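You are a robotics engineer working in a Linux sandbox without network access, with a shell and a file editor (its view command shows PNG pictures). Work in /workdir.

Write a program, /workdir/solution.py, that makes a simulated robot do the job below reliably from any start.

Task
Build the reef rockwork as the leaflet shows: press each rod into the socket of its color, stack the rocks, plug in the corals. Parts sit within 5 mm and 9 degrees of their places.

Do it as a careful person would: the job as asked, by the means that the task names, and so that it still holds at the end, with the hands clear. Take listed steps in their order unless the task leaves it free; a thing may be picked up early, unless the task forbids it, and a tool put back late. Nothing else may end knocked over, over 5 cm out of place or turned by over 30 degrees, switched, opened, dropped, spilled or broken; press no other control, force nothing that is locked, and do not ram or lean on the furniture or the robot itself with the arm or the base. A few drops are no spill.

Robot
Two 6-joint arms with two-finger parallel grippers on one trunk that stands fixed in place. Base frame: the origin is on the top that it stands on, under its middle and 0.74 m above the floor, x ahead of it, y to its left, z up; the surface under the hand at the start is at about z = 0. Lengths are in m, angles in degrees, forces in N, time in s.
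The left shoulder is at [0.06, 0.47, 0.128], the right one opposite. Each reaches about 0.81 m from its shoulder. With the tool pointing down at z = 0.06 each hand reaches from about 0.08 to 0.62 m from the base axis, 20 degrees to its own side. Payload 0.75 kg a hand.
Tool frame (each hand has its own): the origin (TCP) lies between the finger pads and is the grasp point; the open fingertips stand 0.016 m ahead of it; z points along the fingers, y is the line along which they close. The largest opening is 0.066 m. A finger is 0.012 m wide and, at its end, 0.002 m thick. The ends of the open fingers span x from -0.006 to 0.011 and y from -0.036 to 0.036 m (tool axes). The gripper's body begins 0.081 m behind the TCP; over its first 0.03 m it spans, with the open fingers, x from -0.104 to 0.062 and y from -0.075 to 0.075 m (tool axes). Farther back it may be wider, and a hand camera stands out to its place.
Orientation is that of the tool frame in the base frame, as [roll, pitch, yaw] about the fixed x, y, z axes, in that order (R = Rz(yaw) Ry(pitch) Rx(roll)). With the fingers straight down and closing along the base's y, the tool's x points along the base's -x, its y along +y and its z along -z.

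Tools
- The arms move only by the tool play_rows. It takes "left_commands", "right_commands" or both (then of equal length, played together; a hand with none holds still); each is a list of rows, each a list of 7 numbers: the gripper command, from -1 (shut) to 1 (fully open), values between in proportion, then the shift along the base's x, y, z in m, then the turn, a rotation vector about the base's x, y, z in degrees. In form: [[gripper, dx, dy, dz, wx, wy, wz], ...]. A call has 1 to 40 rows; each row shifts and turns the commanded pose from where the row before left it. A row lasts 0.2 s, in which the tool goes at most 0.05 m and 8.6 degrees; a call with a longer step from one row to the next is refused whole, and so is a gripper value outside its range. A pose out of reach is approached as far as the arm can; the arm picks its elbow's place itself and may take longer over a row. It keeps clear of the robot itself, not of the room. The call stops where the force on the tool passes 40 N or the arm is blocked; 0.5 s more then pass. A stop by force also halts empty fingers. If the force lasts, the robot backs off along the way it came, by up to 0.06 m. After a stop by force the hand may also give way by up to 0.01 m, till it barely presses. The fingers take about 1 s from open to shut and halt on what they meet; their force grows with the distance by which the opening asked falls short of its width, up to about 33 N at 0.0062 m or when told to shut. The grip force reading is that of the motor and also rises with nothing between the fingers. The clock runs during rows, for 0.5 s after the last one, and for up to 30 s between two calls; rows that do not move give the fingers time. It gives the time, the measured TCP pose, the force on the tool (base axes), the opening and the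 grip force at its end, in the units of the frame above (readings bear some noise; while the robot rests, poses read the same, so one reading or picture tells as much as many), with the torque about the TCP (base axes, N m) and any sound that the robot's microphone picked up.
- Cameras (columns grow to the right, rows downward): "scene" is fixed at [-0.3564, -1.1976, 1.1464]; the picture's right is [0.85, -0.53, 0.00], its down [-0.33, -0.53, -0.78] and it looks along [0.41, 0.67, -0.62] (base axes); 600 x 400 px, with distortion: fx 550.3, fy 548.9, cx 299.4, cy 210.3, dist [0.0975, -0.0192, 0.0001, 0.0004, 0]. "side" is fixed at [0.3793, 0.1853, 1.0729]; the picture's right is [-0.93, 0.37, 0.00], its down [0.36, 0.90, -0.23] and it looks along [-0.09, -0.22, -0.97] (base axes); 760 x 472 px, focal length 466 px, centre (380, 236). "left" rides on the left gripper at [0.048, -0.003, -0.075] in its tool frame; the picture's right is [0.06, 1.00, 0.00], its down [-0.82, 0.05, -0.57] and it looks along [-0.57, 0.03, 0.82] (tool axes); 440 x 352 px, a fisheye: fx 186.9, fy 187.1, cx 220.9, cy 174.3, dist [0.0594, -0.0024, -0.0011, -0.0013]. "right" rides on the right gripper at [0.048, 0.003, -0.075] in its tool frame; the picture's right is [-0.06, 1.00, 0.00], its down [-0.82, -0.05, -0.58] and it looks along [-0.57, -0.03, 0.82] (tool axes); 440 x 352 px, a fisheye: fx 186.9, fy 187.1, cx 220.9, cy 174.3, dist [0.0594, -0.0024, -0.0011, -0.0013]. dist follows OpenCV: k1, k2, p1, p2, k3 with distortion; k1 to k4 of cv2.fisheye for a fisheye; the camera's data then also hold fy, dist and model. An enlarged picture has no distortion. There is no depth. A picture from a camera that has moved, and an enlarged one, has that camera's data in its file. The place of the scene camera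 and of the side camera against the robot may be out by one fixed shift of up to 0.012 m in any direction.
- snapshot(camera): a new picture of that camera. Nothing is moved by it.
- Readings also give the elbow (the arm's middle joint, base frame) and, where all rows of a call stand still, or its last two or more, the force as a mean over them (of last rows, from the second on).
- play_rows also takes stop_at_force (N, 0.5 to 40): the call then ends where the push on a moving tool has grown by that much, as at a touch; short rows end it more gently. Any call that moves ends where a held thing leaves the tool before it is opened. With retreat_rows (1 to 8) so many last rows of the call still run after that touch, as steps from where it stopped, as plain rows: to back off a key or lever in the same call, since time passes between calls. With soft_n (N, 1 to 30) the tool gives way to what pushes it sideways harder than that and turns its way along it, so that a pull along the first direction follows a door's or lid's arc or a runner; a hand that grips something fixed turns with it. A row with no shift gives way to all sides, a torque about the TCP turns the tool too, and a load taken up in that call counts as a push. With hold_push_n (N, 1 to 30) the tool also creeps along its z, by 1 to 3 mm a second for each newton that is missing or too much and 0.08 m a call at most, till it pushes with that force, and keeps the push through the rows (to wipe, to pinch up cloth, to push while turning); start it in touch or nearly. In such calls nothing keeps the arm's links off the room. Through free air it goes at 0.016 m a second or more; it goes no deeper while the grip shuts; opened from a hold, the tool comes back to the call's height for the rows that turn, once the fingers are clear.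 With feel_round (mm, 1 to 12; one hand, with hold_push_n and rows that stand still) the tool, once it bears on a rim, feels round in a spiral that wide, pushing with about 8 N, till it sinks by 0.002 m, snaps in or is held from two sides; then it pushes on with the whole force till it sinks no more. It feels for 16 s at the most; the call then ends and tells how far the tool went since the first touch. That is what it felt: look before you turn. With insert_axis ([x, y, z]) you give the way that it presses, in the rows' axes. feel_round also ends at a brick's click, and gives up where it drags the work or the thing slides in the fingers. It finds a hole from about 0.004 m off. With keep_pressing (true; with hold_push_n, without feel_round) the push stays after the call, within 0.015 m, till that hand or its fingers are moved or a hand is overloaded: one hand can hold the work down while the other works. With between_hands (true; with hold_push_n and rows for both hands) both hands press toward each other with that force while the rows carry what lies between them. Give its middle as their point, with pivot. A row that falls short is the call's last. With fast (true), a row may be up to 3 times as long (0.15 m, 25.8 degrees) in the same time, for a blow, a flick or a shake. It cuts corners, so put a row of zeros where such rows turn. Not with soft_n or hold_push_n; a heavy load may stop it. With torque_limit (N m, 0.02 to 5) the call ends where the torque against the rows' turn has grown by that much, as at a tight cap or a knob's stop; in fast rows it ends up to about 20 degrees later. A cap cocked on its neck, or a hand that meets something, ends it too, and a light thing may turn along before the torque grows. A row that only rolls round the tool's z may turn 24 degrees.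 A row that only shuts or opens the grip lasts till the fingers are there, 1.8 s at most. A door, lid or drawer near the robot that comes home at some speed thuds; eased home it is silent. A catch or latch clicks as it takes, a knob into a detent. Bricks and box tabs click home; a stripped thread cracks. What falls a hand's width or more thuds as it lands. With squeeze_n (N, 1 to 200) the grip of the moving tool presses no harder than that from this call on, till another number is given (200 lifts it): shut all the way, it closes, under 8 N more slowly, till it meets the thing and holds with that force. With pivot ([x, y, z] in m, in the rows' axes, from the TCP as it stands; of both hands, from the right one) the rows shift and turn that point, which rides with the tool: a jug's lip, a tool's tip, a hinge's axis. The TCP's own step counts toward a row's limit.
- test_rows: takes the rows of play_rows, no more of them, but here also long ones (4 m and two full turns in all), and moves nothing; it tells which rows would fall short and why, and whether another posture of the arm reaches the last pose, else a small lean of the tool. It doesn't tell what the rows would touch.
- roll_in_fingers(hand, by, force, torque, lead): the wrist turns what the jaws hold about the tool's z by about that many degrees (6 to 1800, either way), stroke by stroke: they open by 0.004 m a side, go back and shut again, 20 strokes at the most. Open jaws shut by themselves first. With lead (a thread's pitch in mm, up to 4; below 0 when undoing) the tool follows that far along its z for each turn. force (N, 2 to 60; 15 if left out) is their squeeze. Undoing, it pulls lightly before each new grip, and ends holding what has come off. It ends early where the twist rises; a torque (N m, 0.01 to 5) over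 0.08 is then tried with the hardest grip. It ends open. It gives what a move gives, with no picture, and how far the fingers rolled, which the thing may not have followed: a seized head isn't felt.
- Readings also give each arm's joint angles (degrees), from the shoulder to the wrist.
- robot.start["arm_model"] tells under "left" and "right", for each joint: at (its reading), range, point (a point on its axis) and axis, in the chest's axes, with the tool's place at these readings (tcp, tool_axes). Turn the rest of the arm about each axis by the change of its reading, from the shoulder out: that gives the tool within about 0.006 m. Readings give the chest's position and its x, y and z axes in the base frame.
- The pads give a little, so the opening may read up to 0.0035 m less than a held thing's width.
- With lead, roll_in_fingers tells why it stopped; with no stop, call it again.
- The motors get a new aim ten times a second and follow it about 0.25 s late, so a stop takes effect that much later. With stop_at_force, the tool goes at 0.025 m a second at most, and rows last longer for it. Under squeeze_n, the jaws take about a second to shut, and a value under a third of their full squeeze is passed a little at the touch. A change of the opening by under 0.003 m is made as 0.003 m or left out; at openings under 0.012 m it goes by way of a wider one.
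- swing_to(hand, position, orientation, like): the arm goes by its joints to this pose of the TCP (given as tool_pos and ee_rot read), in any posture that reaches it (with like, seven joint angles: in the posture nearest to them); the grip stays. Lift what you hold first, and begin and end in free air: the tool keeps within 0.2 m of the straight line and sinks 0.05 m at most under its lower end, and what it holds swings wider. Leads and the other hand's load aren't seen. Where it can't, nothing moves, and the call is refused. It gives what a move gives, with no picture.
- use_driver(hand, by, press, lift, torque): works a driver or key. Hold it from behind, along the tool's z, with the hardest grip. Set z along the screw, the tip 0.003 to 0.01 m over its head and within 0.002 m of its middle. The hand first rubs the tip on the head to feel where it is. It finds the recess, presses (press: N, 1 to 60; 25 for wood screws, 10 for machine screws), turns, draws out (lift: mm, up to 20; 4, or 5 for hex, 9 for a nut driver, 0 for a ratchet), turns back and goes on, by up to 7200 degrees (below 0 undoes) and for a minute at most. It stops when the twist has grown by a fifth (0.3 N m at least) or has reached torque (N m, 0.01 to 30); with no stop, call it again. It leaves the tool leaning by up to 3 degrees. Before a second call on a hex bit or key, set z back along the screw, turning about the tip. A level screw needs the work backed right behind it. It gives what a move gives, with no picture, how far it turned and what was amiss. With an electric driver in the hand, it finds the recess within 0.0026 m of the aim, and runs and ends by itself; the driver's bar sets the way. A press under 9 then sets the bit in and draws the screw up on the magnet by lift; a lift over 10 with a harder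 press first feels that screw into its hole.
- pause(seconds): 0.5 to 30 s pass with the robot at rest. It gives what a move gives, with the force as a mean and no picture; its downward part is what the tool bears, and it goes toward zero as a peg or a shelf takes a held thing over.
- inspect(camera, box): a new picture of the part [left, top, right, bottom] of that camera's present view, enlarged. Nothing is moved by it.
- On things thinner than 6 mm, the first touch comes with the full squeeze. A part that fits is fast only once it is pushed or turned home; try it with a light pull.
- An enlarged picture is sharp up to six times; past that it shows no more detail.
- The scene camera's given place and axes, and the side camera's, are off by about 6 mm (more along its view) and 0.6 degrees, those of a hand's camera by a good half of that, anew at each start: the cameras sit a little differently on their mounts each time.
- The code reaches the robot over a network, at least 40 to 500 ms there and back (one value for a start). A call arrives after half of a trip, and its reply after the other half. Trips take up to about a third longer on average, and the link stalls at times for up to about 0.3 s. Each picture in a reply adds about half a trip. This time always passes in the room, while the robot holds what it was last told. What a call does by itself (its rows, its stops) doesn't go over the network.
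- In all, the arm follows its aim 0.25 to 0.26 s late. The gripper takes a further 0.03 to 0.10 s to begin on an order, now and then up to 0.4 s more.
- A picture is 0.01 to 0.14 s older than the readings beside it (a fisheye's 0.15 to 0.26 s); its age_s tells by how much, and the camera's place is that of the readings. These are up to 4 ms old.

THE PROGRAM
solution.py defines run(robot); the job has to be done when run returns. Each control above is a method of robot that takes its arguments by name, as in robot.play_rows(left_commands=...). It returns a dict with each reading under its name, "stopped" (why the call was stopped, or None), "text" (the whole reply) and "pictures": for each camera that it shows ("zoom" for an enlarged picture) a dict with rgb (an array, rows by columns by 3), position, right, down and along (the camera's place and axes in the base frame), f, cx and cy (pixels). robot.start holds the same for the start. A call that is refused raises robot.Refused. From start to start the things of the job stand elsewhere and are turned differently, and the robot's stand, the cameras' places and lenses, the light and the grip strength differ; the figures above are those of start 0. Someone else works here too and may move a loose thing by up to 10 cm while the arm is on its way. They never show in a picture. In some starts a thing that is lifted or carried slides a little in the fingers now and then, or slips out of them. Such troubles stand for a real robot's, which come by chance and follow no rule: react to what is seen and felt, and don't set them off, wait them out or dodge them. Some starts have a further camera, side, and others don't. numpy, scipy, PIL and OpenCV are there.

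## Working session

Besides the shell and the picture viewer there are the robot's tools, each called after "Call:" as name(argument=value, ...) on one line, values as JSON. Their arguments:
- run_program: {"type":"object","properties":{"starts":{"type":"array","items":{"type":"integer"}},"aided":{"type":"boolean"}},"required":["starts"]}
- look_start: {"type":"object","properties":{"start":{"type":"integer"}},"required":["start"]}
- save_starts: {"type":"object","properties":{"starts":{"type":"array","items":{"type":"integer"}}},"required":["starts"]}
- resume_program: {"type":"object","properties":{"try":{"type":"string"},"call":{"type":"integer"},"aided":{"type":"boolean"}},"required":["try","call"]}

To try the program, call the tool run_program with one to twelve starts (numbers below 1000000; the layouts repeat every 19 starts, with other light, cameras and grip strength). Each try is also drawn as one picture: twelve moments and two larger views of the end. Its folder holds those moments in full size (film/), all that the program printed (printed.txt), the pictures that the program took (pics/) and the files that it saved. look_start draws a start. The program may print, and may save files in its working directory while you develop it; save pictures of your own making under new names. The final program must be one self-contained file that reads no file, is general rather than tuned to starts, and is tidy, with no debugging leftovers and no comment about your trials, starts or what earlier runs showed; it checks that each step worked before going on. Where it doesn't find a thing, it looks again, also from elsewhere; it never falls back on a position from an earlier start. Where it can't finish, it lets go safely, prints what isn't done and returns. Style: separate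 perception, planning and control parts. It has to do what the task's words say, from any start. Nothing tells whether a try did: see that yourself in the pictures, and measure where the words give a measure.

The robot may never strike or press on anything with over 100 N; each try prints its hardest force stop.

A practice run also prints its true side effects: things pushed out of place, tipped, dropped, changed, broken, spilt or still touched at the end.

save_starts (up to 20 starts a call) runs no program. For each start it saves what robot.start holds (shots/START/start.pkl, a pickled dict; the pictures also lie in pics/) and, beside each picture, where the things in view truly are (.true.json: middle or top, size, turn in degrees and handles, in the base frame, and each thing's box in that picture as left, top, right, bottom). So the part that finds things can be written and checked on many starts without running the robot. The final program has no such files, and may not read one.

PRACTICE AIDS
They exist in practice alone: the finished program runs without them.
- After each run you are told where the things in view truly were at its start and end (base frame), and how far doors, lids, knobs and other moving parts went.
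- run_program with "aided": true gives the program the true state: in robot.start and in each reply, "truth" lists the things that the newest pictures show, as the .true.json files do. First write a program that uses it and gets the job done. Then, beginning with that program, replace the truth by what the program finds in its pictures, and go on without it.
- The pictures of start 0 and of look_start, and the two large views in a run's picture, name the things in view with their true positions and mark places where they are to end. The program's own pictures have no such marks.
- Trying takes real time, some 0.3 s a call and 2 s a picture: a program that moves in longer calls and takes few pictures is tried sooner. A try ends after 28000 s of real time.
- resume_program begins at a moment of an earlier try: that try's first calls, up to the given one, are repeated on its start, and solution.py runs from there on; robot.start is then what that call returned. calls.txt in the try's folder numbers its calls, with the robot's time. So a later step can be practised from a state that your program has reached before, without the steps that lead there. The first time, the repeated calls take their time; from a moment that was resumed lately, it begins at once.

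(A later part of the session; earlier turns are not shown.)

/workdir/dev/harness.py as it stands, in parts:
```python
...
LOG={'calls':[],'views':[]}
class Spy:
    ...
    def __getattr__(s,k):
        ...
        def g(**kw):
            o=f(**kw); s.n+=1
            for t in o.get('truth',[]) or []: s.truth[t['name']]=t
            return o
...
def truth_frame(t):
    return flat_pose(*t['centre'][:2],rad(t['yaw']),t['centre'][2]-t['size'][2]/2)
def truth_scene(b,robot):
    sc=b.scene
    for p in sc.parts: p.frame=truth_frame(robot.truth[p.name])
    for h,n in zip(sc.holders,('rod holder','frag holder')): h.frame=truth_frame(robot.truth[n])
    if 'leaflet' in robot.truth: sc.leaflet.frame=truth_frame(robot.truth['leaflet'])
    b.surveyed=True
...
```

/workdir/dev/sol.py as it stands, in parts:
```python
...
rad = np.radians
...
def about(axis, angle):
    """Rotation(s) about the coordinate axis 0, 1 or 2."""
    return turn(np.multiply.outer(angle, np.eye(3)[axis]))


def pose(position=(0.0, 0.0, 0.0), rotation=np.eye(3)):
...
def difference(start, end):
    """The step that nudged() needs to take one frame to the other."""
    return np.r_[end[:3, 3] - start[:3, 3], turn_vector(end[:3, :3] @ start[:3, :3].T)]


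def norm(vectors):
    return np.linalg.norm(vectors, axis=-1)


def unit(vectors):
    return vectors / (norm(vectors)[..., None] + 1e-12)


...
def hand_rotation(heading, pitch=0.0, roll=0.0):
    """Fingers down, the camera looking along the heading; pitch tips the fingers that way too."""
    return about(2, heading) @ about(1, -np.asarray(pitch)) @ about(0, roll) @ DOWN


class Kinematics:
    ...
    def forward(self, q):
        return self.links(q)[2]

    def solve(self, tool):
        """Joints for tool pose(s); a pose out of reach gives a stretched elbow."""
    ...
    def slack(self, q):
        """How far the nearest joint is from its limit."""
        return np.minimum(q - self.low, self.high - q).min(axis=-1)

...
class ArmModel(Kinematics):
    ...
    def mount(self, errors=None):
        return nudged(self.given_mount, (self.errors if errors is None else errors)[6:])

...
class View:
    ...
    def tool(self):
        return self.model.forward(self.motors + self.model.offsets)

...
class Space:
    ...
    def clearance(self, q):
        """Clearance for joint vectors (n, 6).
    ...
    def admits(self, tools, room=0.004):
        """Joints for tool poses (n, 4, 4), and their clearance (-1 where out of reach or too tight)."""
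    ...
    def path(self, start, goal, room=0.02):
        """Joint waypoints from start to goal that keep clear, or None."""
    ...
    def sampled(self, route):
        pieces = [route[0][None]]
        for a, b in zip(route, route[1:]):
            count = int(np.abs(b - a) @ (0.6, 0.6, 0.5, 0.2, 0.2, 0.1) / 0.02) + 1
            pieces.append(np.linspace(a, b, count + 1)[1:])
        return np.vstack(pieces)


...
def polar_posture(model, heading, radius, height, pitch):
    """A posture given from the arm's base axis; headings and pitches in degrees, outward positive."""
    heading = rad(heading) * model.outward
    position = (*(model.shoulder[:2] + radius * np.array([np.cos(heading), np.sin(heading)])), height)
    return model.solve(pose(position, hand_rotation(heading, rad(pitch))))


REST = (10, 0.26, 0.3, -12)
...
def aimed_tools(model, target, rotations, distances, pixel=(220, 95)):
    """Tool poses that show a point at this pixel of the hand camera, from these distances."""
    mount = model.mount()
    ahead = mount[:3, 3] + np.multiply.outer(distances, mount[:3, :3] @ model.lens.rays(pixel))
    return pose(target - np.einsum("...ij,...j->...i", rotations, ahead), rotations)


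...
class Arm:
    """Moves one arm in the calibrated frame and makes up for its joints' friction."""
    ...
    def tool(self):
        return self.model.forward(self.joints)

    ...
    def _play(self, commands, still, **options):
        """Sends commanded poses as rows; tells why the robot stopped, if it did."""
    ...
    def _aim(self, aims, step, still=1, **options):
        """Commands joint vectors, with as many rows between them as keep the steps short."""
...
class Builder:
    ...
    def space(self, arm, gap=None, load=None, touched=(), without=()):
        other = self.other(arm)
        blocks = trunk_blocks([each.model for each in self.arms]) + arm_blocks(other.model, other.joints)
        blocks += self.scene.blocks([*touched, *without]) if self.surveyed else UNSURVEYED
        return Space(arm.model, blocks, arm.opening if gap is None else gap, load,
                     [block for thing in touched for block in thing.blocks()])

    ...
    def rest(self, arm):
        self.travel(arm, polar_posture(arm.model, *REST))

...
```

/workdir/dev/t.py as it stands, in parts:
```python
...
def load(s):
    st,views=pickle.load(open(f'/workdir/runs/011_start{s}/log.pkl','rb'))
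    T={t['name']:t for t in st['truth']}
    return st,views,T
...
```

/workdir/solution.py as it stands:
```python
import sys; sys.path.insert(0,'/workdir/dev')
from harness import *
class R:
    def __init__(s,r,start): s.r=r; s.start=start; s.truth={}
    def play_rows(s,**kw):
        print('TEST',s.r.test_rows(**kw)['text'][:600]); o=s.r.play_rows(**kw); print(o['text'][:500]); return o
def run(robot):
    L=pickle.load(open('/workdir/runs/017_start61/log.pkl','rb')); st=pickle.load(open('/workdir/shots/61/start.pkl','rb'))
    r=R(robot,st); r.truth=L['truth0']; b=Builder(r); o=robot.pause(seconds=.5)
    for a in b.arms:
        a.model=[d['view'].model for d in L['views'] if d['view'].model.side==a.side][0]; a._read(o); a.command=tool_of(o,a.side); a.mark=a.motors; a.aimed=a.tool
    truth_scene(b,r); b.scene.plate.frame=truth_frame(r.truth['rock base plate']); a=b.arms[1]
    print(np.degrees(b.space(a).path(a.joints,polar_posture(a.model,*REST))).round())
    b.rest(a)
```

```bash
cd /workdir/dev; python3 - <<'E'
from harness import *
for s in (61,82,38):
    L=pickle.load(open(f'/workdir/runs/017_start{s}/log.pkl','rb')); V=L['views']
    for m in {d['view'].model.side:d['view'].model for d in V}.values(): print(s,m.side,np.degrees(m.offsets))
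# replay the choice of postures in start 61
L=pickle.load(open('/workdir/runs/017_start61/log.pkl','rb')); st=pickle.load(open('/workdir/shots/61/start.pkl','rb'))
class R: start=st; truth=L['truth0']
b=Builder(R); truth_scene(b,R); sc=b.scene; sc.plate.frame=truth_frame(R.truth['rock base plate'])
for a in b.arms:
    a.model=[d['view'].model for d in L['views'] if d['view'].model.side==a.side][0]; a.motors=polar_posture(a.model,*REST)
rng=np.random.default_rng(1)
for a in b.arms:
    m=a.model
    for part in sc.parts[3:]+sc.holders:
        if (part.frame[1,3]>0)!=(a.side=='left'): continue
        N=2500; Rr=hand_rotation(rng.uniform(-np.pi,np.pi,N),rng.uniform(-.3,1.2,N),rng.uniform(-.4,.4,N))
        d=rng.uniform(.12,.17,N)+(.07 if part.size[0]>.1 else 0)
        if part is not sc.holders[1]: continue
        tools=aimed_tools(m,part.middle,Rr,d,(220,90)); q,c=b.space(a).admits(tools,.022); ok=(c>0)&(m.slack(q)>rad(4)); q=q[ok]
        u=unit((tools[ok]@m.mount())[:,:3,3]-part.middle); q=q[u[:,2]>.4]; u=u[u[:,2]>.4]
        ch=[np.argmax(u[:,2])]
        for i in range(4): ch.append(np.argmax(norm(u[:,None]-u[ch]).min(1)))
        Q=q[sorted(ch,key=lambda k:q[k,5])]; print(np.degrees(Q).round())
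        route=b.space(a).path(Q[3],Q[4]); print(np.degrees(route).round()); S=b.space(a).sampled(route)
        print(np.c_[m.forward(S)[:,:3,3],b.space(a).clearance(S)][::4].round(3))
E
```

```text
61 left [ 0.41  0.37 -0.38 -0.58 -1.01 -0.78]
61 right [-1.67 -0.71  0.43  3.42 -0.84  0.9 ]
82 left [-1.24  0.23  0.07  2.19 -0.17  1.35]
82 right [-0.24  0.08  0.13 -0.48  1.75  0.03]
38 left [-0.3   0.16  0.04  0.73 -1.1   2.47]
38 right [ 0.54  0.32 -0.46 -1.35 -0.49  4.86]
[[  -4.   49.   65.   24.  117. -164.]
 [ -38.   11.  125.   51.   80. -137.]
 [  29.  -10.  112.   -8.   71. -133.]
 [  83.  -14.  149.  -62.   69.  137.]
 [  56.   40.   79.  -33.  108.  158.]]
[[ 83. -14. 149. -62.  69. 137.]
 [ 56.  40.  79. -33. 108. 158.]]
[[ 0.24 -0.36  0.1   0.02]
 [ 0.24 -0.35  0.11  0.03]
 [ 0.25 -0.35  0.11  0.04]
 [ 0.25 -0.34  0.12  0.06]
 [ 0.25 -0.34  0.12  0.06]
 [ 0.26 -0.33  0.13  0.07]
 [ 0.26 -0.33  0.13  0.07]
 [ 0.27 -0.32  0.13  0.07]
 [ 0.27 -0.32  0.13  0.07]
 [ 0.27 -0.31  0.14  0.07]
 [ 0.28 -0.31  0.14  0.07]
 [ 0.28 -0.3   0.14  0.07]
 [ 0.28 -0.3   0.14  0.07]
 [ 0.29 -0.29  0.14  0.07]
 [ 0.29 -0.29  0.13  0.07]
 [ 0.3  -0.28  0.13  0.07]
 [ 0.3  -0.28  0.13  0.07]
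 [ 0.31 -0.27  0.13  0.06]
 [ 0.31 -0.27  0.12  0.06]
 [ 0.32 -0.26  0.12  0.06]
 [ 0.32 -0.26  0.12  0.06]
 [ 0.33 -0.26  0.11  0.05]]
```

```bash
cd /workdir; cp dev/exp_shapes.py solution.py; python3 - <<'E'
p='/workdir/dev/harness.py'; s=open(p).read()
s=s.replace("            for t in o.get(","            if k=='play_rows': LOG['calls'].append((s.n,kw,{x:y for x,y in o.items() if x not in ('pictures','truth')}))\n            for t in o.get(")
s+='''
_play0=Arm._play
def _play1(self,commands,still,**o):
    LOG.setdefault('aims',[]).append((getattr(self.robot,'n',0),self.side,self.model.solve(np.array(commands)))); return _play0(self,commands,still,**o)
Arm._play=_play1
'''
open(p,'w').write(s)
E
```

```text
(no output)
```

Call:
run_program(starts=[61], aided=true)

```text
start 61: the program ran to its end; ended at 648 s after 260 calls; force stops 0; side effects: none; picture: runs/019_start61/film.png
truly, at the start (base frame, m): rock base plate middle [0.248, -0.017, 0.009], turned -93.0 degrees; white rock middle [0.1, -0.294, 0.021], turned -3.0 degrees; beige rock middle [0.235, -0.346, 0.021], turned 14.0 degrees; purple rock middle [0.245, -0.462, 0.025], turned -95.0 degrees; pink rock middle [0.383, 0.012, 0.016], turned 136.0 degrees; grey rock middle [0.494, 0.24, 0.018], turned 8.0 degrees; long arch rock middle [0.298, 0.338, 0.015], turned 92.0 degrees; teal staghorn coral middle [0.336, -0.279, 0.028], turned 11.0 degrees; orange polyp coral middle [0.149, -0.17, 0.019], turned -2.0 degrees; green brain coral middle [0.452, -0.263, 0.022], turned -173.0 degrees; orange rod middle [0.074, 0.195, 0.06], turned -104.0 degrees; yellow rod middle [0.06, 0.142, 0.044], turned -104.0 degrees; green rod middle [0.087, 0.248, 0.051], turned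 -104.0 degrees; frag holder middle [0.342, -0.376, 0.014], turned -97.0 degrees; rod holder middle [0.074, 0.195, 0.014], turned -104.0 degrees; leaflet middle [0.608, -0.16, 0.133], turned -85.0 degrees
truly, at the end (base frame, m): rock base plate middle [0.291, 0.03, 0.009], turned -93.0 degrees; white rock middle [0.1, -0.294, 0.021], turned -3.0 degrees; beige rock middle [0.235, -0.346, 0.021], turned 14.0 degrees; purple rock middle [0.245, -0.462, 0.025], turned -95.0 degrees; pink rock middle [0.383, 0.012, 0.016], turned 136.0 degrees; grey rock middle [0.494, 0.24, 0.018], turned 8.0 degrees; long arch rock middle [0.298, 0.338, 0.015], turned 92.0 degrees; teal staghorn coral middle [0.336, -0.279, 0.028], turned 11.0 degrees; orange polyp coral middle [0.149, -0.17, 0.019], turned -2.0 degrees; green brain coral middle [0.452, -0.263, 0.022], turned -173.0 degrees; orange rod middle [0.074, 0.195, 0.06], turned -104.0 degrees; yellow rod middle [0.06, 0.142, 0.044], turned -104.0 degrees; green rod middle [0.087, 0.248, 0.051], turned -104.0 degrees; frag holder middle [0.342, -0.376, 0.014], turned -97.0 degrees
misses [0.16 0.33 0.54] [253.54 -16.39]
```

```bash
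cd /workdir/dev; python3 - <<'E'
from harness import *
L=pickle.load(open('/workdir/runs/019_start61/log.pkl','rb'))
for n,side,q in L['aims'][-2:]: print(n,side); print(np.degrees(q[::3]).round())
for n,kw,o in L['calls'][-3:]: print(n,o['right_joint angles'],o['right_tool_pos'],o['stopped'],[l for l in o['text'].split('\n') if not l.startswith(('left_','right_','chest','time_s'))])
E
```

```text
257 right
[[ 82.  -9. 143. -64.  71. 137.]
 [ 76.   5. 126. -56.  81. 143.]
 [ 69.  19. 108. -49.  91. 149.]
 [ 62.  33.  90. -42. 101. 154.]]
259 right
[[ 53.  41.  78. -35. 108. 150.]
 [ 43.  34.  77. -30. 109. 125.]
 [ 33.  28.  77. -24. 110. 100.]
 [ 22.  21.  77. -19. 111.  75.]
 [ 12.  15.  76. -14. 112.  50.]
 [  1.   8.  76.  -8. 113.  24.]
 [ -9.   2.  75.  -3. 114.  -1.]]
256 [85.3, -26.6, 0.0, 160.5, -65.7, 68.3, 133.8] [0.2397, -0.3491, 0.109] None ["right joints allow a turn about the tool's z of: [40.0, -190.0]"]
258 [57.6, 31.5, 0.0, 89.9, -37.8, 108.5, 157.5] [0.3357, -0.2524, 0.1016] None ["right joints allow a turn about the tool's z of: [10.0, -330.0]"]
260 [-8.9, -8.7, 0.0, 86.3, -2.5, 114.4, -0.2] [0.3205, -0.5188, 0.3027] None ["right joints allow a turn about the tool's z of: [170.0, -170.0]"]
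```

```bash
cd /workdir/dev
python3 - <<'E'
from harness import *
A=pickle.load(open('/workdir/runs/017_start61/log.pkl','rb'))['views']; B=pickle.load(open('/workdir/runs/019_start61/log.pkl','rb'))['views']
last=None
for a,b in zip(A,B):
    key=(a['part'],b['part'],bool(abs(a['view'].motors-b['view'].motors).max()<.05),tuple(a['truth']['rock base plate']['centre']),tuple(b['truth']['rock base plate']['centre']))
    if key!=last: print(a['n'],b['n'],key,b['view'].tool[:3,3])
    last=key
E
diff ../runs/017_start61/solution.py ../runs/019_start61/solution.py
```

```text
70 70 ('long arch rock', 'long arch rock', True, (0.248, -0.017, 0.009), (0.248, -0.017, 0.009)) [0.35 0.29 0.1 ]
92 92 ('pink rock', 'pink rock', True, (0.248, -0.017, 0.009), (0.248, -0.017, 0.009)) [0.37 0.02 0.07]
112 112 ('pink rock', 'pink rock', True, (0.248, -0.017, 0.009), (0.291, 0.03, 0.009)) [0.4  0.04 0.1 ]
115 115 ('grey rock', 'grey rock', False, (0.248, -0.017, 0.009), (0.291, 0.03, 0.009)) [0.49 0.25 0.07]
121 121 ('grey rock', 'grey rock', True, (0.248, -0.017, 0.009), (0.291, 0.03, 0.009)) [0.45 0.22 0.08]
138 138 ('holder', 'holder', True, (0.248, -0.017, 0.009), (0.291, 0.03, 0.009)) [0.   0.17 0.1 ]
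144 144 ('holder', 'holder', False, (0.248, -0.017, 0.009), (0.291, 0.03, 0.009)) [0.14 0.28 0.11]
149 149 ('white rock', 'white rock', True, (0.248, -0.017, 0.009), (0.291, 0.03, 0.009)) [ 0.12 -0.27  0.08]
172 172 ('beige rock', 'beige rock', True, (0.248, -0.017, 0.009), (0.291, 0.03, 0.009)) [ 0.28 -0.36  0.08]
195 195 ('purple rock', 'purple rock', True, (0.248, -0.017, 0.009), (0.291, 0.03, 0.009)) [ 0.27 -0.48  0.1 ]
218 218 ('teal staghorn coral', 'teal staghorn coral', True, (0.248, -0.017, 0.009), (0.291, 0.03, 0.009)) [ 0.32 -0.34  0.1 ]
229 229 ('orange polyp coral', 'orange polyp coral', True, (0.248, -0.017, 0.009), (0.291, 0.03, 0.009)) [ 0.19 -0.15  0.08]
240 240 ('green brain coral', 'green brain coral', True, (0.248, -0.017, 0.009), (0.291, 0.03, 0.009)) [ 0.43 -0.29  0.07]
251 251 ('holder', 'holder', False, (0.248, -0.017, 0.009), (0.291, 0.03, 0.009)) [ 0.42 -0.43  0.1 ]
```

```bash
cd /workdir; cat > solution.py <<'E'
import sys; sys.path.insert(0,'/workdir/dev')
from harness import *
def run(robot):
    robot=Spy(robot); b=Builder(robot)
    for a in b.arms: b.rest(a)
    a=b.arms[1]; m=a.model
    def show(tag):
        o=a.reply; print(tag,np.degrees(a.motors).round(),'cmd-read',difference(a.tool,a.command)[:3]*1e3,o['stopped'],[l[:300] for l in o['text'].split('\n') if not l.startswith(('left','right_','right joints','chest','time_s'))])
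    q=m.solve(a.command)
    for name,d in (('pitch',(0,0,0,0,25,0)),('roll',(0,0,0,0,0,178)),('elbow',(0,20,-68,0,0,0))):
        q=m.solve(a.command); q2=q+rad(d)
        a._aim([q2],.03); show(name+' out')
        if name=='roll':
            T=m.forward(q2); a._play([T@pose(rotation=about(2,rad(6*k))) for k in (1,2,3)],1); show('more'); a._play([T@pose(rotation=about(2,rad(6*k))) for k in (2,1,0)],1); show('less')
        a._aim([q],.03); show(name+' back')
    print({k:v for k,v in a.reply.items() if not k.startswith(('left','right','text'))})
E
```

```text
(no output)
```

Call:
run_program(starts=[61], aided=true)

```text
start 61: the program ran to its end; ended at 32 s after 10 calls; force stops 0; side effects: none; picture: runs/020_start61/film.png
truly, at the start (base frame, m): rock base plate middle [0.248, -0.017, 0.009], turned -93.0 degrees; white rock middle [0.1, -0.294, 0.021], turned -3.0 degrees; beige rock middle [0.235, -0.346, 0.021], turned 14.0 degrees; purple rock middle [0.245, -0.462, 0.025], turned -95.0 degrees; pink rock middle [0.383, 0.012, 0.016], turned 136.0 degrees; grey rock middle [0.494, 0.24, 0.018], turned 8.0 degrees; long arch rock middle [0.298, 0.338, 0.015], turned 92.0 degrees; teal staghorn coral middle [0.336, -0.279, 0.028], turned 11.0 degrees; orange polyp coral middle [0.149, -0.17, 0.019], turned -2.0 degrees; green brain coral middle [0.452, -0.263, 0.022], turned -173.0 degrees; orange rod middle [0.074, 0.195, 0.06], turned -104.0 degrees; yellow rod middle [0.06, 0.142, 0.044], turned -104.0 degrees; green rod middle [0.087, 0.248, 0.051], turned -104.0 degrees; frag holder middle [0.342, -0.376, 0.014], turned -97.0 degrees; rod holder middle [0.074, 0.195, 0.014], turned -104.0 degrees; leaflet middle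 [0.608, -0.16, 0.133], turned -85.0 degrees
truly, at the end (base frame, m): rock base plate middle [0.248, -0.017, 0.009], turned -93.0 degrees; white rock middle [0.1, -0.294, 0.021], turned -3.0 degrees; beige rock middle [0.235, -0.346, 0.021], turned 14.0 degrees; purple rock middle [0.245, -0.462, 0.025], turned -95.0 degrees; pink rock middle [0.383, 0.012, 0.016], turned 136.0 degrees; grey rock middle [0.494, 0.24, 0.018], turned 8.0 degrees; long arch rock middle [0.298, 0.338, 0.015], turned 92.0 degrees; teal staghorn coral middle [0.336, -0.279, 0.028], turned 11.0 degrees; orange polyp coral middle [0.149, -0.17, 0.019], turned -2.0 degrees; green brain coral middle [0.452, -0.263, 0.022], turned -173.0 degrees; orange rod middle [0.074, 0.195, 0.06], turned -104.0 degrees; yellow rod middle [0.06, 0.142, 0.044], turned -104.0 degrees; green rod middle [0.087, 0.248, 0.051], turned -104.0 degrees; frag holder middle [0.342, -0.376, 0.014], turned -97.0 degrees
 6.0 degrees)']
less [ -8.  18.  66.  -6. 124. 158.] cmd-read [-42.16  10.73  23.54] None []
roll back [-14.  -1.  82.   6.  98. -23.] cmd-read [-37.46   9.13  22.84] None []
elbow out [-15.   7.  45.   9.  81. -24.] cmd-read [-44.23   8.23  32.18] None []
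elbow back [-15.   1.  81.   6.  98. -23.] cmd-read [-42.56  10.23  23.44] None []
{'stopped': None, 'time_s': 31.5, 'chest position': [0.0001, 0.0002, 0.128], 'chest axes': [[1.0, 0.0, 0.0], [0.0, 1.0, 0.0], [0.0, 0.0, 1.0]], 'truth': [{'name': 'rock base plate', 'centre': [0.248, -0.017, 0.009], 'size': [0.31, 0.12, 0.018], 'yaw': -93.0, 'tilt': 0, 'foot_top_z': [0.0, 0.018]}, {'name': 'white rock', 'centre': [0.1, -0.294, 0.021], 'size': [0.089, 0.058, 0.042], 'yaw': -3.0, 'tilt': 0, 'foot_top_z': [0.0, 0.042]}, {'name': 'beige rock', 'centre': [0.235, -0.346, 0.021], 'size': [0.076, 0.056, 0.042], 'yaw': 14.0, 'tilt': 0, 'foot_top_z': [0.0, 0.042]}, {'name': 'purple rock', 'centre': [0.245, -0.462, 0.025], 'size': [0.075, 0.053, 0.05], 'yaw': -95.0, 'tilt': 0, 'foot_top_z': [0.0, 0.05]}, {'name': 'pink rock', 'centre': [0.383, 0.012, 0.016], 'size': [0.067, 0.048, 0.032], 'yaw': 136.0, 'tilt': 0, 'foot_top_z': [0.0, 0.032]}, {'name': 'grey rock', 'centre': [0.494, 0.24, 0.018], 'size': [0.06, 0.049, 0.036], 'yaw': 8.0, 'tilt': 0, 'foot_top_z': [0.0, 0.036]}, {'name': 'long arch rock', 'centre': [0.298, 0.338, 0.015], 'size': [0.168, 0.05, 0.03], 'yaw': 92.0, 'tilt': 0, 'foot_top_z': [0.0, 0.03]}, {'name': 'teal staghorn coral', 'centre': [0.336, -0.279, 0.028], 'size': [0.026, 0.026, 0.055], 'yaw': 11.0, 'tilt': 0, 'foot_top_z': [0.0, 0.055]}, {'name': 'orange polyp coral', 'centre': [0.149, -0.17, 0.019], 'size': [0.026, 0.026, 0.038], 'yaw': -2.0, 'tilt': 0, 'foot_top_z': [0.0, 0.038]}, {'name': 'green brain coral', 'centre': [0.452, -0.263, 0.022], 'size': [0.026, 0.026, 0.043], 'yaw': -173.0, 'tilt': 0, 'foot_top_z': [0.0, 0.043]}, {'name': 'orange rod', 'centre': [0.074, 0.195, 0.06], 'size': [0.01, 0.01, 0.1], 'yaw': -104.0, 'tilt': 0, 'foot_top_z': [0.01, 0.11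]}, {'name': 'yellow rod', 'centre': [0.06, 0.142, 0.044], 'size': [0.01, 0.01, 0.068], 'yaw': -104.0, 'tilt': 0, 'foot_top_z': [0.01, 0.078]}, {'name': 'green rod', 'centre': [0.087, 0.248, 0.051], 'size': [0.01, 0.01, 0.082], 'yaw': -104.0, 'tilt': 0, 'foot_top_z': [0.01, 0.092]}, {'name': 'frag holder', 'centre': [0.342, -0.376, 0.014], 'size': [0.17, 0.06, 0.028], 'yaw': -97.0, 'tilt': 0, 'foot_top_z': [0.0, 0.028]}], 'pictures': {}}
```

```bash
cd /workdir; wc -l dev/src/*.py dev/*.py; cat dev/build.py
```

```text
    12 dev/src/00_head.py
    23 dev/src/10_kit.py
   153 dev/src/20_geometry.py
   106 dev/src/25_camera.py
   141 dev/src/28_parts.py
    94 dev/src/30_view.py
   108 dev/src/35_contour.py
    70 dev/src/40_plate.py
   129 dev/src/50_space.py
    47 dev/src/55_looks.py
    40 dev/src/60_grasps.py
   143 dev/src/70_arm.py
    59 dev/src/80_job.py
    48 dev/base.py
     4 dev/build.py
    59 dev/exp_crude.py
    29 dev/exp_shapes.py
    39 dev/harness.py
    38 dev/kin.py
    22 dev/kin2.py
     9 dev/lay.py
    14 dev/mont.py
    59 dev/platefit.py
    19 dev/plot.py
  1149 dev/sol.py
    16 dev/sx.py
    76 dev/t.py
    12 dev/t2.py
    19 dev/t3.py
    26 dev/t4.py
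    12 dev/t5.py
    17 dev/t6.py
    13 dev/zc.py
  2805 total
import glob,sys
src='\n\n'.join(open(f).read() for f in sorted(glob.glob('/workdir/dev/src/*.py')))
open('/workdir/dev/sol.py','w').write(src)
if len(sys.argv)>1: open('/workdir/solution.py','w').write(src)
```

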